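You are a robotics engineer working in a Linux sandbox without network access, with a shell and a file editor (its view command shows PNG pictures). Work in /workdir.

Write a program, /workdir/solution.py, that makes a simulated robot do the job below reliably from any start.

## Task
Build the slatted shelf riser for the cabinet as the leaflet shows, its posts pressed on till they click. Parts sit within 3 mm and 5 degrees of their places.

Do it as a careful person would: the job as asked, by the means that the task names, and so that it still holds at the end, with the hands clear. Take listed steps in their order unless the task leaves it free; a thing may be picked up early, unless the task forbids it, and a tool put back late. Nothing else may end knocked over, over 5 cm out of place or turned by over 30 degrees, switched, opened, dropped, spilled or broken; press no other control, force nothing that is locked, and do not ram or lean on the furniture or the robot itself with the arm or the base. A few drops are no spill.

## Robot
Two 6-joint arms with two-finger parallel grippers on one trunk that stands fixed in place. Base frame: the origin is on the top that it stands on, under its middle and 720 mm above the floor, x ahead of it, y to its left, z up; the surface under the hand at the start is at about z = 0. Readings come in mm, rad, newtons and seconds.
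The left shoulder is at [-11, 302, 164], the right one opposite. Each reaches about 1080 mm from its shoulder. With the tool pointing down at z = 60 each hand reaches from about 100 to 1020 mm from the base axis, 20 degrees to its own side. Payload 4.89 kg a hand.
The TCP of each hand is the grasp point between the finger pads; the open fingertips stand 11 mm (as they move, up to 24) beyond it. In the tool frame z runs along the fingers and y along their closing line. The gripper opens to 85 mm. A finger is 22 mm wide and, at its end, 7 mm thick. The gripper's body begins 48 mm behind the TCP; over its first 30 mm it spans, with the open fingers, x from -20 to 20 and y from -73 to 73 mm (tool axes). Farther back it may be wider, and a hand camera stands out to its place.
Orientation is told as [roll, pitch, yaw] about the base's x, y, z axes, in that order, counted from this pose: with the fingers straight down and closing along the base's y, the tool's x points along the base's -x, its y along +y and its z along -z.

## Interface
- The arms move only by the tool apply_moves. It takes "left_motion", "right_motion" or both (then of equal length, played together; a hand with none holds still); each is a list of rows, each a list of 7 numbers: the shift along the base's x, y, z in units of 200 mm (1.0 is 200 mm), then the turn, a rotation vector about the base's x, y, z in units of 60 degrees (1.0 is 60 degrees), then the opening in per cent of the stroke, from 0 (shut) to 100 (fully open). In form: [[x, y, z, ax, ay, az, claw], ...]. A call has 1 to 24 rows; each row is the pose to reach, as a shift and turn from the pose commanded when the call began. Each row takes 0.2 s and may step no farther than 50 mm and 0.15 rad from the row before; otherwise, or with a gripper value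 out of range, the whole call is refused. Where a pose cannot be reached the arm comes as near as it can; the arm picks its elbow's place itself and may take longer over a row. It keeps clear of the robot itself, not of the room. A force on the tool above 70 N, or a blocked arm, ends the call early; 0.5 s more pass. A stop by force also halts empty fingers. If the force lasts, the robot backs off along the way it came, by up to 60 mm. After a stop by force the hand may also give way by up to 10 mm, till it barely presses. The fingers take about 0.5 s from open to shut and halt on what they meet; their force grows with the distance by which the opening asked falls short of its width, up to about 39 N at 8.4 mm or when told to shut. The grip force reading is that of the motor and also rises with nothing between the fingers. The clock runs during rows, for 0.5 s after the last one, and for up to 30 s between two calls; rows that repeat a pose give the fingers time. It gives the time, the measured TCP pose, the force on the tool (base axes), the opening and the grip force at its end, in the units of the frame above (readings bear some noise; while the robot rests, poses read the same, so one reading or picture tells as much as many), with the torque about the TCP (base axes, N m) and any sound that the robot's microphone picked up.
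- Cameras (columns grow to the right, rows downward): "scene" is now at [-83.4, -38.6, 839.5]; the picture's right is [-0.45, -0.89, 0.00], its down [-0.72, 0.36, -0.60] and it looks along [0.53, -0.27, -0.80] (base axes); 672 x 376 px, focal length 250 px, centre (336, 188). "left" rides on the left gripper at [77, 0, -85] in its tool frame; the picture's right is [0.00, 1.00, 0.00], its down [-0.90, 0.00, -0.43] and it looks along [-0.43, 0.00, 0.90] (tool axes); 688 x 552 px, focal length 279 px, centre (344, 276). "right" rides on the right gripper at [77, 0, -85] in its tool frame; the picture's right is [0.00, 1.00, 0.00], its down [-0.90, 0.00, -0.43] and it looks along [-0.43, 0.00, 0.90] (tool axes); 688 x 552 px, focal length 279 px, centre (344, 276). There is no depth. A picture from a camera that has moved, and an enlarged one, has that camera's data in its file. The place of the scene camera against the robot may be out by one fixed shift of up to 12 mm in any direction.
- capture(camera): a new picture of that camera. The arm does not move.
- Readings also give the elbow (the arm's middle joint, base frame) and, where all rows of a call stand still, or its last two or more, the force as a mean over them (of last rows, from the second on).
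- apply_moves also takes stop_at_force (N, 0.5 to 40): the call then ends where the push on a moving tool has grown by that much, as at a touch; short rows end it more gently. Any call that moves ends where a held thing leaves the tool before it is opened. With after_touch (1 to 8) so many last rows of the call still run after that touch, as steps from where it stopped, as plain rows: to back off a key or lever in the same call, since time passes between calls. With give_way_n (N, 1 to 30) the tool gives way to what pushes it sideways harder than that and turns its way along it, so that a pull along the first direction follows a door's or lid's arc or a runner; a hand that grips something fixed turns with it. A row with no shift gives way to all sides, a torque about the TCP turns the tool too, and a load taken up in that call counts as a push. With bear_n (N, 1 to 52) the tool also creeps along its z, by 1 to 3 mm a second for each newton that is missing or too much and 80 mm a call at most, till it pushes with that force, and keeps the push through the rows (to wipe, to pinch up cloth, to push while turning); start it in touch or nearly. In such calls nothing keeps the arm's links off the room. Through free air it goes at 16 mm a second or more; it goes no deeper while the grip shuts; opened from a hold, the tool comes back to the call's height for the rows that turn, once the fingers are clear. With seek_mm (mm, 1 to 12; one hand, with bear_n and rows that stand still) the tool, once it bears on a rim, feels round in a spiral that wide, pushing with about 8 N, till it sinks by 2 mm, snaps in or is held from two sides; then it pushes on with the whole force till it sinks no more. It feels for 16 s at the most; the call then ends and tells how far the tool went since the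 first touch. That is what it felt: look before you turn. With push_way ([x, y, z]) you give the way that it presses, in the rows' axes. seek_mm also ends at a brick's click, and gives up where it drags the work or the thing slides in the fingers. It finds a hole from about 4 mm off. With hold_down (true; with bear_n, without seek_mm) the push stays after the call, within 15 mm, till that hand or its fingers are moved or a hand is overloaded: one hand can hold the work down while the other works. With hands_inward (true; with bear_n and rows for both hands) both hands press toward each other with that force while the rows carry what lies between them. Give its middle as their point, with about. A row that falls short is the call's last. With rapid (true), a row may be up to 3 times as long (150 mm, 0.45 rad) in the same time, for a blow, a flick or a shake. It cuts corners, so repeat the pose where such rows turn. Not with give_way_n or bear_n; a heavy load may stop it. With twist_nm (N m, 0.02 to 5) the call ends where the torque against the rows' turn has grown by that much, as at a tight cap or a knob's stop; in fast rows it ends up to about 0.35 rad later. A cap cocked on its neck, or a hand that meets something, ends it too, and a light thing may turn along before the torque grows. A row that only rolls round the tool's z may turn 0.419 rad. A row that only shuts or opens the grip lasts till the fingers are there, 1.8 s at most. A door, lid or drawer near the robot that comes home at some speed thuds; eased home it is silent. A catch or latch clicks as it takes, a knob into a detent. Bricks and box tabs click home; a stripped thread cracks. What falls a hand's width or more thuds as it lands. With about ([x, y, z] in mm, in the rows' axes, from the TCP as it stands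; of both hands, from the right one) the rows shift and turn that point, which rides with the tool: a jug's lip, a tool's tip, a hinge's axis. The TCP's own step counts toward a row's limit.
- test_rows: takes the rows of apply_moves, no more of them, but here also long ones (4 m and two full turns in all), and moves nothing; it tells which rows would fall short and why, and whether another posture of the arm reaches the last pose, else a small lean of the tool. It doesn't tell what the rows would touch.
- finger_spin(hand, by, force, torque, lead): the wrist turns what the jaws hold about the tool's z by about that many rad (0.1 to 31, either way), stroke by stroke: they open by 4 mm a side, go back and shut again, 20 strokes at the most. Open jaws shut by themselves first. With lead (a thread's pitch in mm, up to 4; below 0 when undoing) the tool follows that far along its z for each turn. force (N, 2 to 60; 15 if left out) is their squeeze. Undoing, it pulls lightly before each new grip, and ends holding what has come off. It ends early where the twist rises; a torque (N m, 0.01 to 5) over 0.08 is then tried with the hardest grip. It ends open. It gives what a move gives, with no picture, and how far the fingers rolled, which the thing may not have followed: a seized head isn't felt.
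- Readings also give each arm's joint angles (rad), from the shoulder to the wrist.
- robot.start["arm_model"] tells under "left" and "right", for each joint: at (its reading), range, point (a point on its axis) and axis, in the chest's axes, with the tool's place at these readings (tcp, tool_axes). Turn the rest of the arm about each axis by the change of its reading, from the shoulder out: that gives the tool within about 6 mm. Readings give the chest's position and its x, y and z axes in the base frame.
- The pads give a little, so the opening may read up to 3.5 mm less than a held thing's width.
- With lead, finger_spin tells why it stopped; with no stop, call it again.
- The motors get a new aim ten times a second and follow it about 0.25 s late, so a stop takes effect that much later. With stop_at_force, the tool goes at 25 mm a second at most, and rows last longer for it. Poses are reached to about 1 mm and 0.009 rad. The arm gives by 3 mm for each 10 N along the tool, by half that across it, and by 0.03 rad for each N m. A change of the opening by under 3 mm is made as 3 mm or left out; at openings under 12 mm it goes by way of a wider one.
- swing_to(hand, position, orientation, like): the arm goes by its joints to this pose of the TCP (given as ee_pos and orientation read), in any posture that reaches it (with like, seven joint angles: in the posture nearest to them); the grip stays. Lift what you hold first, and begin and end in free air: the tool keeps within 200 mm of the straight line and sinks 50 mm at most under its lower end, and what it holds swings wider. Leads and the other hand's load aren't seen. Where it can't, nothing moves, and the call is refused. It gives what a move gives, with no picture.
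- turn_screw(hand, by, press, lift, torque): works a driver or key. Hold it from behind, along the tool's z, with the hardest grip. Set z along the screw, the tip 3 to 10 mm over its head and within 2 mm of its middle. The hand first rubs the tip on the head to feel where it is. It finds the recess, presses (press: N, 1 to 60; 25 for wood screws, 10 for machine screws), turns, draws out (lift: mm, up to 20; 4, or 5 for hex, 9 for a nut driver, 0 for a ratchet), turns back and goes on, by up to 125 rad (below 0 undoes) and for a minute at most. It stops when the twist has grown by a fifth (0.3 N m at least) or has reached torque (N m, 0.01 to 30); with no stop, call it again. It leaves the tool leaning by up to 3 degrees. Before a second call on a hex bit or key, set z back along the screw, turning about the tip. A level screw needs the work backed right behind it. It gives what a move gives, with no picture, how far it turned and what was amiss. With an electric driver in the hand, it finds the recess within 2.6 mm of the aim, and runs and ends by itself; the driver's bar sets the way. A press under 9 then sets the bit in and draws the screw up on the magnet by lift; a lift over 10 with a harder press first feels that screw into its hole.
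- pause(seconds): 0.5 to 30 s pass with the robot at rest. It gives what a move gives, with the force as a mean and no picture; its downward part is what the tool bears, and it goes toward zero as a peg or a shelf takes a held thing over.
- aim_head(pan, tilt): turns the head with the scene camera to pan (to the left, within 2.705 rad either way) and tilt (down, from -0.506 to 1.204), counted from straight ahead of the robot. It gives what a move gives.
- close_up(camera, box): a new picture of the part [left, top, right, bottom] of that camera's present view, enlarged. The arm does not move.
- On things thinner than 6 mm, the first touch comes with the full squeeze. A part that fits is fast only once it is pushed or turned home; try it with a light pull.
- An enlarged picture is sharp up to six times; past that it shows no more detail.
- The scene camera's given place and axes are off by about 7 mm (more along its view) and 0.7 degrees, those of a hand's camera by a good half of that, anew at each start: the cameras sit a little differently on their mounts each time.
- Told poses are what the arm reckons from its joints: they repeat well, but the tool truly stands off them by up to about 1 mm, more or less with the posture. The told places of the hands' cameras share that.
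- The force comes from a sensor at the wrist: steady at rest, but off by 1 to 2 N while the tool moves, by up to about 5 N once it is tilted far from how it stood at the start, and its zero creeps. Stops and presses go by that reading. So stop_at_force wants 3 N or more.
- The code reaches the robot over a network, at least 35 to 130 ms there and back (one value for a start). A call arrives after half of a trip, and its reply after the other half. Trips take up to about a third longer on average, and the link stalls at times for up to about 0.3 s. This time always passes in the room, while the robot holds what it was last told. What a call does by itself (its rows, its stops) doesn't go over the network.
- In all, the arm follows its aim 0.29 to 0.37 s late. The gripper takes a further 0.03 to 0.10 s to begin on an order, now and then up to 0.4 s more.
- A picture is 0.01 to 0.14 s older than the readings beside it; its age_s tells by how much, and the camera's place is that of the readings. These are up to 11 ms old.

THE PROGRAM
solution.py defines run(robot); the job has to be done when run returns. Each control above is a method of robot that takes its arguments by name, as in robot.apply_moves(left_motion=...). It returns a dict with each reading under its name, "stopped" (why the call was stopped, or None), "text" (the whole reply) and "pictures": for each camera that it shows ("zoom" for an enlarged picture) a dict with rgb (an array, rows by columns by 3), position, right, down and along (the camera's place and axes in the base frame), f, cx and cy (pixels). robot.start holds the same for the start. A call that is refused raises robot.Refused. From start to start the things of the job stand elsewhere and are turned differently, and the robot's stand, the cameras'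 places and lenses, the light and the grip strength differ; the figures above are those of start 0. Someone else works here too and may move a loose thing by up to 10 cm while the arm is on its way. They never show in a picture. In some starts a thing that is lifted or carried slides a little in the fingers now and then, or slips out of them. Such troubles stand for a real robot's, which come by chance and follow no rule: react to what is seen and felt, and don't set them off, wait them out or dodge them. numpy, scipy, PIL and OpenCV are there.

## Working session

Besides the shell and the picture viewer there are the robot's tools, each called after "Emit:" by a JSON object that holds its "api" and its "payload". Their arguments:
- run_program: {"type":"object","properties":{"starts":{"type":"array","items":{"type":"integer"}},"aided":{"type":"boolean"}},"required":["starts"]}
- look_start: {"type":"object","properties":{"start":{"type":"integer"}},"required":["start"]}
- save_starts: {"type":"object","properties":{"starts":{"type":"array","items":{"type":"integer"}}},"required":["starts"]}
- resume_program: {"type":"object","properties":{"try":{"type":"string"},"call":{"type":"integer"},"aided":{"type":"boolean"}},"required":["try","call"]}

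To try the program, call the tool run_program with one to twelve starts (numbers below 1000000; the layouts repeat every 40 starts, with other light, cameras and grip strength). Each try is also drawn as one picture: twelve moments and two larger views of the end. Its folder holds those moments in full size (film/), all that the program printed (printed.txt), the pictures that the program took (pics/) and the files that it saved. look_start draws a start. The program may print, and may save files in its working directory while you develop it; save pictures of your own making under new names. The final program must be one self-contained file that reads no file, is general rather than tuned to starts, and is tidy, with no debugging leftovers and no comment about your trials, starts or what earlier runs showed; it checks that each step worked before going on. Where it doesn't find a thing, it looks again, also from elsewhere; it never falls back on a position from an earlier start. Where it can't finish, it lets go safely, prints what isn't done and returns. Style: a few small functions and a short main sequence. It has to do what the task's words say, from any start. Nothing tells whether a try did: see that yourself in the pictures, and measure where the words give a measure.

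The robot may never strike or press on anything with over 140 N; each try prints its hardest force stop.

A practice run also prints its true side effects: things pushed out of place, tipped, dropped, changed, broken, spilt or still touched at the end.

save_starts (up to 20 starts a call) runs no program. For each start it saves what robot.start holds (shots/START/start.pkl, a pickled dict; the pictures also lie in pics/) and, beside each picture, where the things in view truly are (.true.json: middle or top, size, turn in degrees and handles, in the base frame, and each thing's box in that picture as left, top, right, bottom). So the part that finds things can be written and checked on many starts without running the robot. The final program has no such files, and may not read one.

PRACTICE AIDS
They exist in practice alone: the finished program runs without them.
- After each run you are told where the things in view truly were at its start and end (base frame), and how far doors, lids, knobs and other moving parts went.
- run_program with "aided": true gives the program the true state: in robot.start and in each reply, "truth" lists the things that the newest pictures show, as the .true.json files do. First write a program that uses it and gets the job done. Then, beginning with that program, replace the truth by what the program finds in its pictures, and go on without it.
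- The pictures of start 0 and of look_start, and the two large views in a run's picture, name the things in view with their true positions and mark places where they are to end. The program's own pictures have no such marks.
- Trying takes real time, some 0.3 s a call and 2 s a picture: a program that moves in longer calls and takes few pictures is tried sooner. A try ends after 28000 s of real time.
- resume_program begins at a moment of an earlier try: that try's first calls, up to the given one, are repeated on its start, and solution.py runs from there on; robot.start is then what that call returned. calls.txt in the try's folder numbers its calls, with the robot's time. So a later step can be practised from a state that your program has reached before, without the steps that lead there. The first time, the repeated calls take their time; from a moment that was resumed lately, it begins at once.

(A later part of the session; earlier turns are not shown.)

```bash
cd /workdir; ls; cat runs/009_start15/log.txt | cut -c1-260; cat runs/009_start15/printed.txt | head -30
```

```text
arm.py
build.py
dbg.py
dev.py
exp1.py
find.py
geo.py
lib0.py
meas1.py
meas2.py
meas3.py
meas4.py
mont.py
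pics
runs
shots
solution.py
start0
t_find.py
tools_sum.py
vis.py
  l t=3.5 to [420. 300. 350.   0.   0.   0.] err [-0.3   0.1  -0.1   0.    0.   -0.11] F [-0.3 -1.1 -0.3] gap 85.1  
  r t=4.8 to [ 404.8 -472.4  330.     0.     0.1    0. ] err [ 0.  -0.1  0.2  0.  -0.   0. ] F [-0.2  0.3 -0.1] gap 85.1  
  r t=7.9 to [ 340. -850.  320.    0.    8.    0.] err [ 0.1  -0.2   0.   -0.11 -0.09  0.13] F [0.  0.5 0.1] gap 85.1  
  r t=10.3 to [ 340. -640.  320.    0.    8.    0.] err [-0.7  -0.41 -0.11 -0.11 -0.09  0.13] F [-0.6  0.4  0.2] gap 85.1  
  r t=12.8 to [ 340. -430.  320.    0.    8.    0.] err [-0.54  0.42 -0.17 -0.11 -0.09  0.13] F [-0.2  0.2  0.6] gap 85.1  
  r t=15.2 to [ 340. -200.  320.    0.    8.    0.] err [ 0.07 -0.43  0.21  0.11  0.14  0.1 ] F [ 0.  -0.4  0.6] gap 85.1  
0.7843264248704663 [ 344.38 -449.81   -0.     89.94   -0.      0.  ] [-0.08  0.29 -1.67 -0.08  0.04  0.29]
  r t=20.3 to [ 344.4 -449.8  210.    90.     0.     0. ] err [-0.14 -0.83  0.38  0.11  0.11 -0.39] F [0.2 1.  0. ] gap 85.1  
  r t=24.1 to [ 344.4 -449.8  210.     0.     0.     0. ] err [-0.14 -0.61  0.32 -0.11 -0.11  0.11] F [-0.1  1.4  0.2] gap 85.1  
  r t=27.9 to [ 344.4 -449.8  210.   -90.     0.     0. ] err [-0.47  0.42 -0.18 -0.23  0.06  0.1 ] F [-0.3  0.7  0.2] gap 85.1  
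0.8170180722891566 [ 339.23 -449.41   -0.     90.11   -0.      0.  ] [ 0.02 -3.59 -3.75  0.06  0.1   0.08]
bias [ 0.62  0.72 -0.17]
  r t=32.2 to [ 424.9 -559.8  203.     0.1    0.     0. ] err [ 0.37 -0.33 -0.27 -0.    0.17 -0.11] F [-0.2  0.6  0.1] gap 35.2  
  r t=33.9 to [ 424.9 -559.8   83.     0.1    0.     0. ] err [ 0.47  0.27  0.33  0.12 -0.11  0.41] F [-0.5  0.2  0.5] gap 35.2  
  r t=36.7 to [ 424.9 -559.8   43.     0.1    0.     0. ] err [-0.46  0.22  0.22  0.11  0.   -0.11] F [0.  0.4 0.5] gap 35.2 {'stop_at_force': 6} 
  r t=38.6 to [ 424.5 -559.5   43.2    0.     0.     0.1] err [ 0.   -0.1   0.1  -0.11  0.    0.  ] F [-0.2 -0.1  2.4] gap 14.7  
  r t=41.8 to [ 479.9 -559.8   43.     0.1    0.     0. ] err [-1.   -0.36 -0.99  0.11  0.17  0.69] F [-3.9  0.7  0.4] gap 15.6  
  r t=43.5 to [ 478.9 -560.1   42.     0.8    0.2    0.1] err [ 1.    0.5   0.5   0.    0.   -0.52] F [-0.8  0.6  0. ] gap 35.2  
  r t=45.6 to [ 479.9 -559.6  212.5    0.3    0.2    0.1] err [-0.4 -0.4  0.   0.   0.  -0. ] F [ 0.1  0.4 -0.1] gap 35.2  
  r t=47.5 to [ 394.2 -449.4  210.     0.     0.     0. ] err [ 0.01 -0.    0.21 -0.12 -0.4  -0.29] F [ 0.1 -0.1  0.3] gap 35.2  
0.8201970443349754 [ 383.8  -454.8    -0.18   93.39    0.01    0.04]
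  r t=49.9 to [ 112. -322.  150.    0.    0.    0.] err [103.14 -45.93  90.17  -0.    -0.11  -0.17] F [-0.1  0.  -0.1] gap 40.5  {'right hand out of reach, approached as far as the arm can': "row 7 (row 7: the arm would meet the robot's body; short by 35.0 mm 
post 0.019230769230769232 [ 110.28 -322.     54.02   -1.13   -0.02   -0.  ]
  r t=51.1 to [ 110.3 -322.    94.    -1.1   -0.    -0. ] err [105.01 -46.22 146.29   0.12   0.02   0.96] F [-0.3  0.2 -0.2] gap 40.5 {'stop_at_force': 6} {'right hand out of reach, approached as far as the arm can': "row 1 (row 1: the arm would meet the robot
  r t=52.8 to [ 215.3 -368.2  240.3   -0.2    0.     0.1] err [ 0.    0.   -0.1  -0.    0.   -0.11] F [-0.2  0.  -0.1] gap 0.0  
  r t=54.1 to [ 215.3 -368.2  240.    -0.3    0.     0.1] err [ 0.   0.   0.2 -0.  -0.  -0. ] F [-0.3  0.1  0. ] gap 0.0  
  r t=57.6 to [ 475.7 -560.1  141.5    3.4    0.     0. ] err [-0.71  0.24 -0.8  -0.28 -0.13 -0.07] F [-0.1  0.1  0.5] gap 0.0  
held 0.25 [-0.71 -0.96 -1.61 -0.22 -0.02  0.09]
frame 0.8811188811188811 [ 0.09  0.05 -0.09  0.01 -0.   -0.07]
  r t=59.3 to [ 476.2 -559.2  133.8    3.2    0.     0.2] err [ 0.1  -0.05  0.44  0.01 -0.02  0.04] F [-0.3  0.   0.3] gap 0.0  
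  r t=60.6 to [ 476.2 -559.2  131.8    3.2    0.     0.2] err [ 0.1  -0.15 -0.26  0.01 -0.02  0.04] F [0.1 0.2 0.6] gap 0.0  
  r t=61.9 to [ 476.2 -559.2  131.8    3.2    0.     0.2] err [ 0.1  -0.15  0.44  0.01 -0.02  0.04] F [ 0.2  0.5 -0.1] gap 0.0  
  r t=63.1 to [ 476.2 -559.2  131.8    3.2    0.     0.2] err [ 0.1   0.05 -0.66  0.01 -0.02  0.04] F [-0.3  0.6  0.4] gap 0.0  
  r t=64.8 to [ 476.2 -559.2  125.8    3.2    0.     0.2] err [-0.   -0.05  0.64  0.01 -0.02  0.04] F [-0.1  0.   0.6] gap 0.0 {'stop_at_force': 5} 
  r t=66.7 to [ 476.2 -559.2  119.8    3.2    0.     0.2] err [-0.1  -0.25 -0.16  0.01 -0.02  0.04] F [0.2 0.5 0.3] gap 0.0 {'stop_at_force': 5} 
  r t=68.2 to [ 476.2 -559.2  115.8    3.2    0.     0.2] err [-0.3   0.65  0.54  0.01 -0.02  0.04] F [0.1 0.3 0.3] gap 0.0 {'stop_at_force': 5} 
  r t=69.7 to [ 476.2 -559.2  112.8    3.2    0.     0.2] err [-0.1  -0.15 -0.56  0.01 -0.02  0.04] F [0.2 0.8 0.6] gap 0.0 {'stop_at_force': 5} 
  r t=71.0 to [ 476.2 -559.2  110.8    3.2    0.     0.2] err [-0.1  -0.15  0.44  0.01 -0.02  0.04] F [0.5 0.7 0.6] gap 0.0 {'stop_at_force': 5} 
  r t=72.5 to [ 476.2 -559.2  108.8    3.2    0.     0.2] err [ 0.3  -0.25  0.14  0.01 -0.02  0.04] F [-0.2  0.3  0.2] gap 0.0 {'stop_at_force': 5} 
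  r t=73.8 to [ 476.2 -559.2  107.8    3.2    0.     0.2] err [-0.1   0.75  0.24  0.01 -0.02  0.04] F [0.  0.2 0.2] gap 0.0 {'stop_at_force': 5} 
  r t=75.5 to [ 476.1 -558.5  105.5    3.3    0.     0.2] err [ 0.   0.  -0.1  0.   0.  -0. ] F [-0.3  0.8  0.3] gap 0.0  
  r t=77.2 to [ 476.1 -558.5  102.9    3.3    0.     0.2] err [ 0.   0.  -0.8  0.   0.  -0. ] F [-0.3  0.4  0.1] gap 0.0  
  r t=78.9 to [ 476.1 -558.5   99.6    3.3    0.     0.2] err [ 0.1  0.1  0.5  0.   0.  -0. ] F [0.5 0.8 0.2] gap 0.0  
  r t=80.6 to [ 476.2 -558.4   97.6    3.3    0.     0.2] err [ 0.  -0.1  0.2  0.   0.  -0. ] F [-0.1  0.6  0. ] gap 0.0  
  r t=82.2 to [ 476.2 -558.5   95.3    3.3    0.     0.2] err [-0.2  0.1 -0.6  0.   0.  -0. ] F [-0.3  0.   0.2] gap 0.0  
  r t=83.9 to [ 476.  -558.4   92.2    3.3    0.     0.2] err [ 0.1  0.   0.2  0.   0.  -0. ] F [0.1 0.6 0.3] gap 0.0  
  r t=85.4 to [ 476.2 -558.2   92.6    3.3    0.1    0.3] err [-0.1  -0.11 -0.13 -0.02 -0.09 -0.02] F [0.  0.3 0.2] gap 0.0  
  r t=87.0 to [ 476.1 -558.3   92.4    3.3    0.     0.2] err [ 0.1   0.1   0.   -0.26  0.5   0.06] F [0.2 0.5 0. ] gap 34.7  
  r t=88.5 to [ 476.2 -558.2  152.4    3.3    0.5   -0. ] err [ 0.1  0.2 -0.2 -0.   0.   0. ] F [-0.4  0.2 -0.4] gap 34.7  
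placed 0.3333333333333333 [ 0.35 -1.23  0.39  1.2   0.79 -0.16]
  r t=91.6 to [ 118. -358.  150.    0.    0.    0.] err [145.39 -81.4   89.84   0.17  -0.11   1.26] F [-0.1  0.3  0.3] gap 40.0  {'right hand out of reach, approached as far as the arm can': "row 10 (row 10: the arm would meet the robot's body; short by 17.0 m
post 0.21428571428571427 [ 121.68 -356.     53.98    0.31   -0.02   -0.  ]
  r t=92.8 to [ 121.7 -356.    94.     0.3   -0.    -0. ] err [141.37 -82.44 145.91   0.17  -0.09   0.95] F [ 0.1  0.  -0.2] gap 40.0 {'stop_at_force': 6} {'right hand out of reach, approached as far as the arm can': "row 1 (row 1: the arm would meet the robot
  r t=94.7 to [ 263.  -438.4  239.9    1.3   -0.1    0.2] err [ 0.  0.  0.  0. -0.  0.] F [ 0.2 -0.3  0. ] gap 0.0  
  r t=96.0 to [ 263.  -438.4  240.     1.3   -0.1    0.2] err [ 0.    0.   -0.11  0.   -0.    0.  ] F [0.  0.1 0. ] gap 0.0  
  r t=98.9 to [ 462.7 -339.4  141.5    3.3    0.     0. ] err [-0.07 -0.19 -0.41  0.11  0.12 -0.34] F [-0.2  0.2  0.7] gap 0.0  
held 0.20481927710843373 [-0.74  1.01 -1.56  0.12 -0.45 -0.1 ]
frame 0.887719298245614 [-0.26 -0.58  0.4   0.01  0.01  0.08]
  r t=100.6 to [ 464.3 -340.4  134.1    3.5    0.5   -0.1] err [-0.26 -0.23 -0.34 -0.12  0.05  0.23] F [-0.3 -0.3  0. ] gap 0.0  
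  r t=101.9 to [ 464.3 -340.4  132.1    3.5    0.5   -0.1] err [ 0.54  0.17  0.56 -0.12  0.05  0.23] F [-0.5  0.   0.2] gap 0.0  
  r t=103.2 to [ 464.3 -340.4  132.1    3.5    0.5   -0.1] err [-0.46 -0.13 -0.44 -0.06  0.06 -0.29] F [0.  0.4 0.3] gap 0.0  
  r t=104.5 to [ 464.3 -340.4  132.1    3.5    0.5   -0.1] err [ 0.44  0.17 -0.54  0.14 -0.45  0.17] F [-0.8  0.4  0.7] gap 0.0  
  r t=108.0 to [ 464.3 -340.4  108.1    3.5    0.5   -0.1] err [ 0.04 -0.03  0.56 -0.06  0.12 -0.29] F [-0.1  0.2  0.2] gap 0.0 {'stop_at_force': 5} 
  r t=111.5 to [ 464.3 -340.5  108.6    3.2    0.6   -0.2] err [ -0.4   -0.4  -48.4    0.02  -0.29   0.  ] F [-10.6   2.6  47.3] gap 0.0 {'bear_n': 48} 
time_s: 111.5
left_ee_pos: [419.5, 300.3, 350.0]
left_orientation: [0.0, -0.002, -0.002]
left_contact_force: [-0.7, -1.2, -0.2]
left_mean force: [-0.62, -1.19, -0.04]
left_wrist_torque: [0.18, -0.09, 0.02]
left_finger_gap: 85.1
left_finger_force: 0.0
left_joint angles: [-0.04, -0.328, 0.0, 1.834, 1.506, 1.571, -0.042]
left_elbow: [-76.0, 407.9, 566.0]
right_ee_pos: [463.2, -341.6, 60.4]
right_orientation: [-0.003, 0.005, 0.056]
right_contact_force: [-10.6, 2.6, 47.3]
right_mean force: [-4.03, 1.19, 18.72]
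right_wrist_torque: [0.01, 0.21, -0.01]
right_finger_gap: 0.0
right_finger_force: 24.5
right_joint angles: [-0.138, 0.051, 0.0, 2.337, 2.384, 1.574, -0.194]
right_elbow: [82.1, -416.0, 587.9]
right joints allow a turn about the tool's z of: [3.142, -2.793]
chest position: [-0.2, 0.1, 164.1]
chest axes: [[1.0, 0.0, 0.0007], [0.0, 1.0, -0.0005], [-0.0007, 0.0005, 1.0]]
  r t=113.7 to [ 463.8 -340.6   74.5    3.2    0.3   -0.1] err [  0.09  -0.17 -14.16   0.03  -0.06  -0.  ] F [0.2 1.5 8.8] gap 0.0  
  r t=116.0 to [ 463.9 -340.8   60.4    3.2    0.3   -0.1] err [0.  0.  0.1 0.  0.  0. ] F [-0.1  0.   0. ] gap 34.7  
  r t=117.5 to [ 463.9 -340.8  120.5    3.2    0.3   -0.1] err [-1.   -0.1  -3.6  -0.19  0.39  0.  ] F [-0.1  0.6  0.1] gap 34.7  
placed 0.14285714285714285 [ 2.23  0.17 -0.04 -0.2  -0.32 -0.33]
  r t=119.5 to [ 463.  -340.9  216.6    3.2    0.8   -0.2] err [-0.11 -0.17  0.47 -0.03 -0.12  0.01] F [ 0.   0.5 -0.4] gap 34.7  
  r t=121.2 to [ 462.9 -341.1  217.1    3.2    0.7   -0.3] err [ 0.1  0.   0.   0.   0.  -0. ] F [-0.2  0.4 -0.3] gap 60.0  
  r t=123.2 to [ 462.9 -340.7  217.3    3.2    0.8   -0.2] err [ 0.06 -0.26 -0.17 -0.03 -0.11  0.01] F [-0.1  0.5 -0.2] gap 20.0  
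  l t=126.7 to [ 480. -130.  330.    0.    0.  -60.] err [ 0.1  -0.2  -0.1  -0.1   0.   -0.11] F [ 0.8 -0.2 -0.8] gap 85.1  
```

```bash
cd /workdir; cat geo.py vis.py
```

```text
import itertools

import cv2
import numpy as np
from scipy import ndimage
from scipy.spatial.transform import Rotation

# ---------------------------------------------------------------- poses (mm, degrees)


def pose(xyz=(0, 0, 0), yaw=0.0, pitch=0.0, roll=0.0):
    T = np.eye(4)
    T[:3, :3] = Rotation.from_euler("ZYX", [yaw, pitch, roll], degrees=True).as_matrix()
    T[:3, 3] = xyz
    return T


def from_twist(t):
    T = np.eye(4)
    T[:3, :3] = Rotation.from_rotvec(t[3:], degrees=True).as_matrix()
    T[:3, 3] = t[:3]
    return T


def to_twist(T):
    return np.r_[T[:3, 3], Rotation.from_matrix(T[:3, :3]).as_rotvec(degrees=True)]


def apply(T, points):
    return np.asarray(points, float) @ T[:3, :3].T + T[:3, 3]


def heading(v):
    return np.degrees(np.arctan2(v[1], v[0]))


def wrap(angle, period=360):
    return (angle + period / 2) % period - period / 2


inv, norm = np.linalg.inv, np.linalg.norm
SIGNS = np.array(list(itertools.product((-1, 1), repeat=3)), float)
DOWN = np.diag([-1.0, 1.0, -1.0, 1.0])
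from geo import *

# ---------------------------------------------------------------- shapes

METAL, BLACK, PIN, HAND = 1, 2, 3, 4


class Shape:
    """Boxes (middle, size, material) and round holes (middle, radius), with points along their edges."""

    def __init__(self, boxes, holes=()):
        self.mid = np.array([b[0] for b in boxes], float)
        self.half = np.array([b[1] for b in boxes], float) / 2
        self.material = np.array([b[2] for b in boxes])
        self.corners = self.mid[:, None] + SIGNS * self.half[:, None]
        marks = []
        for corners in self.corners:
            for a, b in itertools.combinations(range(8), 2):
                span = corners[b] - corners[a]
                if a ^ b in (1, 2, 4) and norm(span) > 4:
                    n = int(np.clip(norm(span) / 3.5, 2, 24))
                    marks += [(corners[a] + span * (k + 1) / (n + 1), span / norm(span), 0) for k in range(n)]
        for middle, radius in holes:
            for a in np.radians(np.arange(0, 360, 22.5)):
                marks.append((middle + radius * np.array([np.cos(a), np.sin(a), 0]), (-np.sin(a), np.cos(a), 0), 1))
        self.points, self.tangents, self.on_hole = (np.array(column) for column in zip(*marks))


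class Thing:
    def __init__(self, shape, T):
        self.shape, self.T = shape, T


def cast(origin, rays, things):
    """First hit of each ray: how far along it, on which material, and the normal of that face."""
    depth, material, normal = np.full(len(rays), np.inf), np.zeros(len(rays), int), np.zeros((len(rays), 3))
    index = np.arange(len(rays))
    for thing in things:
        s, R = thing.shape, thing.T[:3, :3]
        slope = 1 / (rays @ R + 1e-12)[:, None]
        middle, spread = (s.mid - (origin - thing.T[:3, 3]) @ R) * slope, s.half * abs(slope)
        enter = (middle - spread).max(2)
        enter[(enter > (middle + spread).min(2)) | (enter < 0)] = np.inf
        box = enter.argmin(1)
        hit = enter[index, box] < depth
        depth[hit], material[hit] = enter[index, box][hit], s.material[box[hit]]
        normal[hit] = R.T[(middle - spread)[index, box].argmax(1)[hit]]
    return depth, material, normal


# ---------------------------------------------------------------- pictures

MOUNT = np.array([[0, -0.9028, -0.4301, 77], [1, 0, 0, 0], [0, -0.4301, 0.9028, -84.2], [0, 0, 0, 1]])


def tip_reach(gap):
    """How far the fingertips stand beyond the TCP at this opening."""
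    return float(np.interp(gap, [0, 20, 40, 60, 85], [24, 23.5, 22, 18.5, 11]))


def hand_boxes(gap):
    tip, boxes = tip_reach(gap), [((0, 0, -64), (44, 76, 32), HAND)]
    for side in (-1, 1):
        boxes += [((0, side * (gap / 2 + 4), tip - 19), (23, 9, 39), HAND),
                  ((0, side * (gap / 2 + 10), tip - 27), (18, 12, 30), HAND),
                  ((0, side * (gap / 2 + 16), tip - 47), (30, 34, 22), HAND),
                  ((0, side * (gap / 4 + 30), tip - 67), (40, gap / 2 + 56, 34), HAND)]
    return boxes


class View:
    """One picture of the right hand's camera. mount_error is the calibration that all views share."""
    mount_error = np.eye(4)

    def __init__(self, picture, gap):
        self.f, self.centre = picture["f"], np.array([picture["cx"], picture["cy"]])
        self.rgb = cv2.GaussianBlur(picture["rgb"].astype(np.float32), (0, 0), 0.7)
        self.size = np.array(self.rgb.shape[1::-1])
        self.told = np.eye(4)
        self.told[:3] = np.array([picture[k] for k in ("right", "down", "along", "position")]).T
        self.told = from_twist(to_twist(self.told))
        self.tool = from_twist(to_twist(self.told @ inv(MOUNT)))
        self.hand, self.classes = Thing(Shape(hand_boxes(gap)), self.tool), None
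        self.gap = gap  #dev

    @property
    def T(self):
        return self.told @ View.mount_error

    def project(self, points):
        local = apply(inv(self.T), points)
        depth = np.maximum(local[..., 2], 1e-3)
        return self.centre - 0.5 + self.f * local[..., :2] / depth[..., None], depth

    def rays(self, pixels):
        return np.c_[(pixels + 0.5 - self.centre) / self.f, np.ones(len(pixels))] @ self.T[:3, :3].T

    def inside(self, pixels, margin=0):
        return ((pixels.T >= margin) & (pixels.T <= self.size[:, None] - 1 - margin)).all(0)


def sample(image, pixels):
    flat = pixels.reshape(len(pixels), -1, 2).astype(np.float32)
    values = cv2.remap(image, flat, None, cv2.INTER_LINEAR, borderMode=cv2.BORDER_REPLICATE)
    return values.reshape(pixels.shape[:-1] + image.shape[2:])


# ---------------------------------------------------------------- fitting a shape to the edges in pictures


def expected_edges(view, thing, others):
    """The thing's edge points that this view should show, and on which side of each it is darker (0: unknown)."""
    s = thing.shape
    pixel, depth, normal = edge_normals(view, thing.T, s.points, s.tangents)
    keep = np.flatnonzero(view.inside(pixel, 3) & (depth > 20))
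    pixel, depth, step = pixel[keep], depth[keep], normal[keep] * (0.3 * view.f / depth[keep])[:, None]
    scene = [thing, view.hand, *others]
    (d0, m0, n0), (d1, m1, n1) = (cast(view.T[:3, 3], view.rays(pixel + k * step), scene) for k in (-1, 1))
    visible = (np.minimum(d0, d1) > depth - 2.5) & (np.minimum(d0, d1) < depth + 2.5) & (m0 != HAND) & (m1 != HAND)
    crease = (m0 == METAL) & ((abs((n0 * n1).sum(1)) < 0.9) | (np.maximum(d0, d1) > depth + 5))
    hole = s.on_hole[keep] == 1
    facing = np.sign((view.T[:3, 3] - thing.T[:3, 3]) @ thing.T[:3, 2])
    lighter = np.where(hole, facing, (m0 == BLACK) * 1.0 - (m1 == BLACK))
    chosen = visible & ((m0 != m1) | crease | hole)
    return keep[chosen], lighter[chosen]


def edge_normals(view, T, points, tangents):
    pixel, depth = view.project(apply(T, points))
    run = view.project(apply(T, points + 0.1 * tangents))[0] - pixel
    return pixel, depth, np.c_[-run[:, 1], run[:, 0]] / (norm(run, axis=1)[:, None] + 1e-9)


def match_edges(view, thing, chosen, lighter, reach):
    """Looks up to reach mm across each expected edge for the real one; gives points, normals and pixels found."""
    points = thing.shape.points[chosen]
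    pixel, depth, normal = edge_normals(view, thing.T, points, thing.shape.tangents[chosen])
    scale = view.f / depth
    step = np.maximum(reach * scale / 10, 0.5)
    across = np.arange(-12, 13)[None, :, None, None] * (step[:, None] * normal)[:, None, None]
    length = np.where(thing.shape.on_hole[chosen] == 1, 0.15, 0.5) * scale
    along = np.arange(-2, 3)[None, None, :, None] * (length[:, None] * normal[:, ::-1] * (1, -1))[:, None, None]
    profile = sample(view.rgb, pixel[:, None, None] + across + along).mean(2)
    change = profile[:, 2:] - profile[:, :-2]
    slope = norm(change, axis=2) * (change.sum(2) * lighter[:, None] >= 0)
    peak = (slope[:, 1:-1] >= slope[:, :-2]) & (slope[:, 1:-1] > slope[:, 2:])
    contrast = slope[:, 1:-1] / (profile[:, 2:-2].mean(2) + 40)
    merit = peak * (contrast > 0.05) * np.sqrt(contrast) * np.exp(-np.linspace(-1, 1, 21) ** 2)
    best, row = merit.argmax(1), np.arange(len(points))
    a, b, c = (slope[row, best + k] for k in range(3))
    offset = (best - 10 + 0.5 * (a - c) / np.minimum(a - 2 * b + c, -1e-6)) * step
    found = merit[row, best] > 0
    return points[found], normal[found], (pixel + offset[:, None] * normal)[found]


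def edge_equations(view, T, points, normal, target):
    """Distances (mm) from the projected points to their edges, their slopes by thing and by camera, pixel sizes."""
    relative = inv(view.T) @ T
    local = apply(relative, points)
    pixel, depth = view.project(apply(T, points))
    miss = ((pixel - target) * normal).sum(1) * depth / view.f
    grad = np.c_[normal, -(normal * local[:, :2]).sum(1) / depth]
    own = grad @ relative[:3, :3]
    slopes = np.c_[own, np.radians(np.cross(points, own)), -grad, -np.radians(np.cross(local, grad))]
    return miss, slopes, depth / view.f


def fit(thing, views, spread, others=(), reaches=(6, 3, 1.5, 1), calibrate=False):
    """Moves the thing, within about spread (3 mm and 3 degree values, own axes), till its edges lie on those
    in the views. Gives the share of its edges that were found there."""
    start, n = thing.T, 12 if calibrate else 6
    prior = 1 / np.r_[spread, 4, 4, 4, 0.4, 0.4, 0.4][:n] ** 2
    share = 0.0
    for reach in reaches:
        edges = [(view, *expected_edges(view, thing, others)) for view in views]
        edges = [e for e in edges if len(e[1])]
        if not edges:
            return 0.0
        for _ in range(2):
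            matches = [(view, match_edges(view, thing, chosen, lighter, reach)) for view, chosen, lighter in edges]
            for _ in range(3):
                miss, slopes, size = map(np.concatenate, zip(*(edge_equations(v, thing.T, *m) for v, m in matches)))
                noise = np.hypot(0.2 * reach, 0.5 * size)
                weight = 0.3 / noise ** 2 / (1 + (miss / noise) ** 2)
                state = np.r_[to_twist(inv(start) @ thing.T), to_twist(View.mount_error)][:n]
                J = slopes[:, :n]
                step = -np.linalg.solve((J.T * weight) @ J + np.diag(prior), (J.T * weight) @ miss + prior * state)
                thing.T = thing.T @ from_twist(step[:6])
                if calibrate:
                    View.mount_error = View.mount_error @ from_twist(step[6:])
        share = (abs(miss) < np.hypot(0.5, 0.8 * size)).sum() / sum(len(e[1]) for e in edges)
    return float(share)
```

```bash
cd /workdir; cat find.py arm.py dev.py exp1.py build.py dbg.py mont.py
```

```text
from vis import *

# ---------------------------------------------------------------- the parts

HALF_LONG, HALF_SHORT = 110.5, 85.5
BAR_TOP, SPIGOT_TOP = 16.5, 37.0
PINS = (-80, -40, 0, 40, 80)
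CORNERS = [(a * HALF_LONG, b * HALF_SHORT) for a in (-1, 1) for b in (-1, 1)]

FRAME = Shape([((0, b * HALF_SHORT, 9.5), (202, 18.7, 14), METAL) for b in (-1, 1)]
              + [((a * HALF_LONG, 0, 9.5), (18.7, 152, 14), METAL) for a in (-1, 1)]
              + [((0, 0, 11.5), (202, 152, 2), 0)]
              + [((x, y, z), size, BLACK) for x, y in CORNERS
                 for z, size in ((9.5, (19, 19, 14)), (25, (14.2, 14.2, 17)), (35.25, (11, 11, 3.5)))])
POST = Shape([((0, 0, -1.75), (18.7, 18.7, 96.5), METAL), ((0, 0, 48.25), (18.9, 18.9, 3.5), BLACK)])
RAIL = Shape([((0, 0, 0), (152, 18.7, 18.7), METAL)]
             + [((b * HALF_SHORT, 0, z), size, BLACK) for b in (-1, 1)
                for z, size in ((0, (18.9, 18.7, 18.7)), (-16.5, (8, 8, 14)))]
             + [((x, 0, 13.8), (5, 5, 9), PIN) for x in PINS])
SLAT = Shape([((0, 0, 0), (240, 22, 10), METAL)], [(np.array([a * HALF_LONG, 0, 5]), 3.5) for a in (-1, 1)])

# ---------------------------------------------------------------- finding parts anywhere on the bench

AREA, CELL = np.array([[0, -1150], [700, 350]]), 2.0
WHITE, DARK, GREEN, OTHER = range(4)


def colour_classes(view):
    """Per pixel: how surely it is bright metal, black plastic, the green bench top, and not bright metal."""
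    if view.classes is None:
        r, g, b = np.log(view.rgb + 8).transpose(2, 0, 1)
        greenness, blueness, light = g - (r + b) / 2, (b - r) / 2, view.rgb.mean(2)
        soft = lambda x: np.clip(x + 0.5, 0, 1)
        plain = soft((0.2 - abs(blueness)) / 0.06)
        green = plain * soft((greenness - 0.095) / 0.03)
        bench = light[green > 0.9]
        light = light / (np.percentile(bench, 70) if bench.size > 2000 else 150)
        white = (plain - green) * soft((light - 0.85) / 0.2)
        dark = plain * soft((0.11 - greenness) / 0.04) * soft((0.58 - light) / 0.15)
        view.classes = np.dstack([white, dark, green, 1 - white]).astype(np.float32)
    return view.classes


def hand_mask(view):
    mask = np.zeros(view.rgb.shape[:2], np.uint8)
    for corners in view.hand.shape.corners:
        pixels = np.clip(view.project(apply(view.tool, corners))[0], -2000, 2000)
        cv2.fillConvexPoly(mask, cv2.convexHull(pixels.astype(np.int32)), 1)
    return cv2.dilate(mask, np.ones((7, 7), np.uint8))


def top_views(views, height):
    """The colour classes of each view laid onto the level plane at this height, and where each view sees it."""
    xs, ys = (np.arange(low, high, CELL) for low, high in AREA.T)
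    grid = np.dstack([*np.meshgrid(xs, ys), np.full((len(ys), len(xs)), height)])
    layers, seen = [], []
    for view in views:
        pixels = np.clip(view.project(grid)[0], -9, 9999).astype(np.float32)
        layers.append(cv2.remap(colour_classes(view), pixels, None, cv2.INTER_LINEAR))
        seen.append(cv2.remap(1 - hand_mask(view), pixels, None, cv2.INTER_NEAREST))
    return np.array(layers), np.array(seen, np.float32)[..., None]


def match_pattern(views, height, patches, period, count):
    """Best level poses of a pattern of patches (x, y, length, width, colour class) seen from above."""
    layers, seen = top_views(views, height)
    plan = (layers * seen).sum(0) / np.maximum(seen.sum(0), 1.5)
    rows, columns = np.nonzero(seen.sum(0)[..., 0] > 1)
    outline = cv2.convexHull(np.c_[columns, rows].astype(np.int32))[:, 0]
    best, best_yaw = np.zeros(plan.shape[:2], np.float32), np.zeros(plan.shape[:2])
    for yaw in np.arange(0, period, 3.0):
        turn = pose(yaw=-yaw)[:2, :2]
        low, high = (outline @ turn.T).min(0), (outline @ turn.T).max(0)
        M, size = np.c_[turn, -low], tuple((high - low).astype(int) + 1)
        turned, score, means = cv2.warpAffine(plan, M, size), 1.0, {}
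        for x, y, length, width, colour in patches:
            if (length, width, colour) not in means:
                box = (int(length / CELL) | 1, int(width / CELL) | 1)
                means[length, width, colour] = cv2.blur(np.ascontiguousarray(turned[..., colour]), box)
            shift = np.array([[1, 0, -round(x / CELL)], [0, 1, -round(y / CELL)]], float)
            score = score * cv2.warpAffine(means[length, width, colour], shift, size, flags=cv2.INTER_NEAREST)
        score = cv2.warpAffine(score, M, plan.shape[1::-1], flags=cv2.WARP_INVERSE_MAP | cv2.INTER_LINEAR)
        best_yaw[score > best] = yaw
        best = np.maximum(best, score)
    found = []
    while len(found) < count and best.max() > 0.4 ** len(patches):
        row, column = np.unravel_index(best.argmax(), best.shape)
        found.append((best.max() ** (1 / len(patches)), pose([*(AREA[0] + CELL * np.array([column, row])), height], best_yaw[row, column])))
        cv2.circle(best, (int(column), int(row)), int(18 / CELL), 0, -1)
    return found


FRAME_PATTERN = ([(x, y, 14, 14, DARK) for x, y in CORNERS] + [(0, b * HALF_SHORT, 180, 10, WHITE) for b in (-1, 1)]
                 + [(a * HALF_LONG, 0, 130, 10, WHITE) for a in (-1, 1)])
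CAP_PATTERN = [(0, 0, 14, 14, DARK)]
RAIL_PATTERN = [(0, 0, 130, 10, WHITE)] * 2 + [(b * HALF_SHORT, 0, 14, 14, DARK) for b in (-1, 1)]
SLAT_PATTERN = [(0, 0, 230, 14, WHITE)] * 2 + [(a * 128, 0, 6, 14, OTHER) for a in (-1, 1)] + [(0, b * 24, 200, 6, OTHER) for b in (-1, 1)]
from find import *

# ---------------------------------------------------------------- moving an arm


class Failed(Exception):
    """A step did not work."""


def shifted(T, offset):
    return pose(offset) @ T


def between(A, B, share):
    T = from_twist(share * to_twist(B @ inv(A))) @ A
    T[:3, 3] = A[:3, 3] + share * (B[:3, 3] - A[:3, 3])
    return T


class Arm:
    def __init__(self, robot, side):
        self.robot, self.side, self.opening, self.bias = robot, side, 85.0, np.zeros(3)
        self.base = np.array([*robot.start["arm_model"][side]["point"][0][:2], 0])
        self.read(robot.start)

    def read(self, reply):
        get = lambda name: np.array(reply[f"{self.side}_{name}"])
        self.T = pose(get("ee_pos") + self.bias, *np.degrees(get("orientation"))[::-1]) @ DOWN
        self.gap, self.force, self.text = float(get("finger_gap")), get("contact_force"), reply["text"]
        self.reply = reply  #dev

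    def motion(self, origin, poses):
        turns = [to_twist(T @ inv(origin))[3:] / 60 for T in poses]
        rows = [[*(T[:3, 3] - origin[:3, 3]) / 200, *turn, self.opening / 0.85] for T, turn in zip(poses, turns)]
        return {f"{self.side}_motion": np.round(rows, 6).tolist()}

    def move(self, *poses, step=40, **options):
        """Goes through the poses, step mm a row at most. False if something stopped it."""
        path = [self.T]
        for T in poses:
            start = path[-1]
            n = int(max(norm(T[:3, 3] - start[:3, 3]) / step, norm(to_twist(T @ inv(start))[3:]) / 7)) + 1
            path += [between(start, T, (k + 1) / n) for k in range(n)]
        path += [path[-1]] * 2
        for k in range(0, len(path) - 1, 24):
            reply = self.robot.apply_moves(**self.motion(path[k], path[k + 1:k + 25]), **options)
            self.read(reply)
            if reply["stopped"]:
                break
        log_move(self, poses, options)  #dev
        return not reply["stopped"]

    def set_fingers(self, opening):
        self.opening = opening
        self.move(self.T, self.T)

    def reaches(self, poses):
        return "short" not in self.robot.test_rows(**self.motion(self.T, poses))["text"]

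    def look(self, at=None, zoom=1):
        if at is None:
            picture = self.robot.capture(camera=self.side)["pictures"][self.side]
        else:
            local = apply(inv(self.T @ MOUNT @ View.mount_error), at)
            size = (IMAGE / zoom).astype(int)
            corner = np.clip(IMAGE / 2 + FOCAL * local[:2] / local[2] - size / 2, 0, IMAGE - size).astype(int)
            picture = self.robot.close_up(camera=self.side, box=[*corner.tolist(), *(corner + size).tolist()])["pictures"]["zoom"]
        view = View(picture, self.gap)
        self.bias += 0.3 * (view.tool[:3, 3] - self.T[:3, 3])
        self.T = view.tool
        return view


IMAGE, FOCAL = np.array([688, 552]), 279
import pickle, json
np.set_printoptions(precision=2, suppress=True, linewidth=200)
LOG = open("log.txt", "w")
def log(*a):
    print(*a, file=LOG, flush=True)
def brief(T):
    return np.r_[T[:3, 3], Rotation.from_matrix(T[:3, :3]).as_euler("ZYX", degrees=True)]
def log_move(arm, poses, options):
    r = arm.reply
    extra = {k: v for k, v in r.items() if not k.startswith(("left_", "right_", "chest", "head", "text", "pictures", "time_s", "truth", "right joints", "left joints")) and v}
    T = poses[-1]
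    log(f"  {arm.side[0]} t={r['time_s']} to", brief(T @ DOWN).round(1), "err", np.r_[arm.T[:3, 3] - T[:3, 3], to_twist(arm.T @ inv(T))[3:]], "F", arm.force, "gap", arm.gap, options or "", extra or "")
RECORDS = []
def record(tag, things, views, others=()):
    RECORDS.append(dict(tag=tag, things=[(getattr(t, "name", ""), t.shape.mid, t.T.copy()) for t in things], others=[(t.shape.mid, t.T.copy()) for t in others], cal=View.mount_error.copy(),
                        views=[(v.told[:3, 3].copy(), v.f, v.centre.copy(), getattr(v, "gap", 85)) for v in views]))
    pickle.dump(RECORDS, open("records.pkl", "wb"))
def run(robot):
    a=Arm(robot,'right'); l=Arm(robot,'left')
    l.move(shifted(l.T,[0,0,350-l.T[2,3]]),pose([420,300,350])@DOWN)
    a.move(shifted(a.T,[0,0,330-a.T[2,3]]))
    V=[]
    for y in (-850,-640,-430,-200):
        a.move(pose([340,y,320],0,8)@DOWN); V.append(a.look())
    F=Thing(FRAME,match_pattern(V,22,FRAME_PATTERN,180,1)[0][1]); F.T[2,3]=0
    log(fit(F,V,[5,5,.1,.01,.01,3],calibrate=True,reaches=(10,6,4,3,2)),brief(F.T),to_twist(View.mount_error))
    C=[]
    for yaw in (90,0,-90):
        a.move(pose([*F.T[:2,3],210],yaw)@DOWN); C.append(a.look())
    log(fit(F,C,[5,5,.1,.01,.01,3],calibrate=True,reaches=(8,6,4,3,2,1.5,1,1)),brief(F.T),to_twist(View.mount_error))
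    log('bias',a.bias)
    # drag by far right spigot
    cs=apply(F.T,[(x,y,0) for x,y in CORNERS]); c=cs[np.argmax(cs[:,0]-0.1*cs[:,1])]
    yaw=wrap(heading(F.T[:3,0]),90)
    G=pose([c[0],c[1],43],yaw)@DOWN
    a.opening=35; a.move(shifted(G,[0,0,160])); a.move(shifted(G,[0,0,40])); a.look()
    a.move(G,step=10,stop_at_force=6); a.set_fingers(0); a.look()
    a.move(shifted(G,[55,0,0]),step=6)
    a.set_fingers(35); a.move(shifted(a.T,[0,0,170]))
    F.T=shifted(F.T,[55,0,0])
    a.move(pose([*F.T[:2,3],210],0)@DOWN); v=a.look()
    log(fit(F,[v],[5,5,.5,.1,.1,3]),brief(F.T))
    caps=match_pattern(V,104,CAP_PATTERN,1,4)
    for n,(sc,T) in enumerate(sorted(caps,key=lambda c:c[1][0,3])[:2]):
        P=Thing(POST,shifted(T,[0,0,-50]))
        a.opening=40
        a.move(shifted(a.T,[0,0,240-a.T[2,3]]),pose([*T[:2,3],240])@DOWN,pose([*T[:2,3],150])@DOWN)
        v=[a.look(),a.look(T[:3,3],3)]
        log('post',fit(P,v,[4,4,1,.5,.5,5]),brief(P.T)); record('post',[P],v)
        G=pose([0,0,40])@DOWN
        a.move(P.T@G,step=10,stop_at_force=6); a.set_fingers(0)
        a.move(shifted(a.T,[0,0,240-a.T[2,3]]))
        cs=apply(F.T,[(x,y,0) for x,y in CORNERS]); c=cs[np.argsort(-cs[:,0])[n]]
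        yaw=wrap(heading(F.T[:3,0]),90)
        S=pose([c[0],c[1],BAR_TOP+50],yaw)
        a.move(shifted(S@G,[0,0,130]),shifted(S@G,[0,0,35]))
        P.T=a.T@inv(G)
        v=[a.look(),a.look(apply(P.T,[0,0,-35]),3)]
        log('held',fit(P,v,[4,.7,4,.5,4,.5]),to_twist(inv(a.T@inv(G))@P.T)); G=inv(P.T)@a.T
        F0=F.T; log('frame',fit(F,v,[3,3,.5,.05,.05,1],[P]),to_twist(inv(F0)@F.T)); record('held',[P,F],v)
        cs=apply(F.T,[(x,y,0) for x,y in CORNERS]); c=cs[np.argmin(norm(cs-c,axis=1))]
        S=pose([c[0],c[1],c[2]+BAR_TOP+50],wrap(heading(F.T[:3,0]),90))
        for h in (26,24,24,24): a.move(shifted(S@G,[0,0,h]))
        if n==0:
            for h in (18,12,8,5,3,1,0): a.move(shifted(S@G,[0,0,h]),step=2,stop_at_force=5)
            for k in range(6):
                a.move(shifted(a.T,[0,0,-2.5]),step=1)
                if a.force[2]>45: break
        else:
            a.move(shifted(S@G,[0,0,0]),step=2,stop_at_force=5)
            a.move(a.T,a.T,a.T,a.T,a.T,a.T,a.T,a.T,a.T,a.T,a.T,a.T,bear_n=48)
            log(a.text)
        a.look()
        a.move(shifted(a.T,[0,0,max(0,a.force[2]*0.3)]),step=3)
        a.set_fingers(35); a.move(shifted(a.T,[0,0,60])); v=[a.look()]
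        P.T=S.copy(); log('placed',fit(P,v,[2,2,3,1,1,2],[F]),to_twist(inv(S)@P.T)); record('placed',[P,F],v)
    a.move(shifted(a.T,[0,0,100]))
    for g in (60,20): a.set_fingers(g); a.look()
    l.move(pose([480,-130,330],0,0,-60)@DOWN); l.look()
import sys,re
final='--final' in sys.argv
files=[a for a in sys.argv[1:] if not a.startswith('--')]
out=[]
for f in files:
    s=open(f).read()
    s=re.sub(r'^from (geo|vis|find|arm|plan|job|dev|dbg) import \*\n','',s,flags=re.M)
    if final: s=''.join(l for l in s.splitlines(True) if not l.rstrip().endswith('#dev'))
    out.append(s.strip('\n'))
open('solution.py','w').write('\n\n\n'.join(out)+'\n')
from vis import *
import vis
def draw(view,things,others=(),hand=False,k=1,wire=False,reach=1.5):
    im=np.ascontiguousarray(np.clip(view.rgb,0,255).astype(np.uint8)); im=cv2.resize(im,None,fx=k,fy=k,interpolation=cv2.INTER_CUBIC)
    P=lambda p:tuple(int(round(x*16)) for x in (np.clip(p,-3000,3000)+0.5)*k-0.5)
    for t in list(things)+([view.hand] if hand else []):
        if wire or t is view.hand:
            for c in t.shape.corners:
                px,d=view.project(apply(t.T,c))
                for a,b in itertools.combinations(range(8),2):
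                    if a^b in (1,2,4) and min(d[a],d[b])>5: cv2.line(im,P(px[a]),P(px[b]),(255,255,0) if t is view.hand else (255,0,0),1,cv2.LINE_AA,4)
            continue
        ch,li=expected_edges(view,t,[o for o in list(things)+list(others) if o is not t])
        if not len(ch): continue
        px,_=view.project(apply(t.T,t.shape.points[ch]))
        pts,n,tg=match_edges(view,t,ch,li,reach)
        for p in tg: cv2.circle(im,P(p),24,(0,255,0),-1,cv2.LINE_AA,4)
        for p in px: cv2.circle(im,P(p),20,(255,0,0),-1,cv2.LINE_AA,4)
    return im
def sheet(ims,path,cols=3,sc=1):
    h=max(i.shape[0] for i in ims); w=max(i.shape[1] for i in ims)
    W=np.zeros((h*((len(ims)+cols-1)//cols),w*cols,3),np.uint8)
    for i,m in enumerate(ims): W[(i//cols)*h:(i//cols)*h+m.shape[0],(i%cols)*w:(i%cols)*w+m.shape[1]]=m
    if sc!=1: W=cv2.resize(W,None,fx=sc,fy=sc,interpolation=cv2.INTER_AREA)
    cv2.imwrite(path,W[...,::-1])
np.set_printoptions(precision=2,suppress=True,linewidth=150)
import sys,glob
from PIL import Image
# usage: mont.py out cols scale files...
out,cols,sc=sys.argv[1],int(sys.argv[2]),float(sys.argv[3]); f=sys.argv[4:]
w,h=int(688*sc),int(552*sc)
W=Image.new('RGB',(w*cols,h*((len(f)+cols-1)//cols)))
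for i,n in enumerate(f):
    im=Image.open(n).convert('RGB'); s=min(w/im.width,h/im.height)
    W.paste(im.resize((int(im.width*s),int(im.height*s)),Image.LANCZOS),((i%cols)*w,(i//cols)*h))
W.save(out)
```

```bash
cd /workdir; ls runs/009_start15/pics | grep png; python3 mont.py /tmp/m.png 3 0.62 $(ls runs/009_start15/pics/*.png | head -9)
```

```text
000_left.png
000_right.png
000_scene.png
005_right.png
007_right.png
009_right.png
012_right.png
015_right.png
017_right.png
020_right.png
024_right.png
027_right.png
034_right.png
036_right.png
037_zoom.png
043_right.png
044_zoom.png
068_right.png
072_right.png
075_right.png
076_zoom.png
082_right.png
083_zoom.png
092_right.png
097_right.png
100_right.png
102_right.png
105_left.png
```

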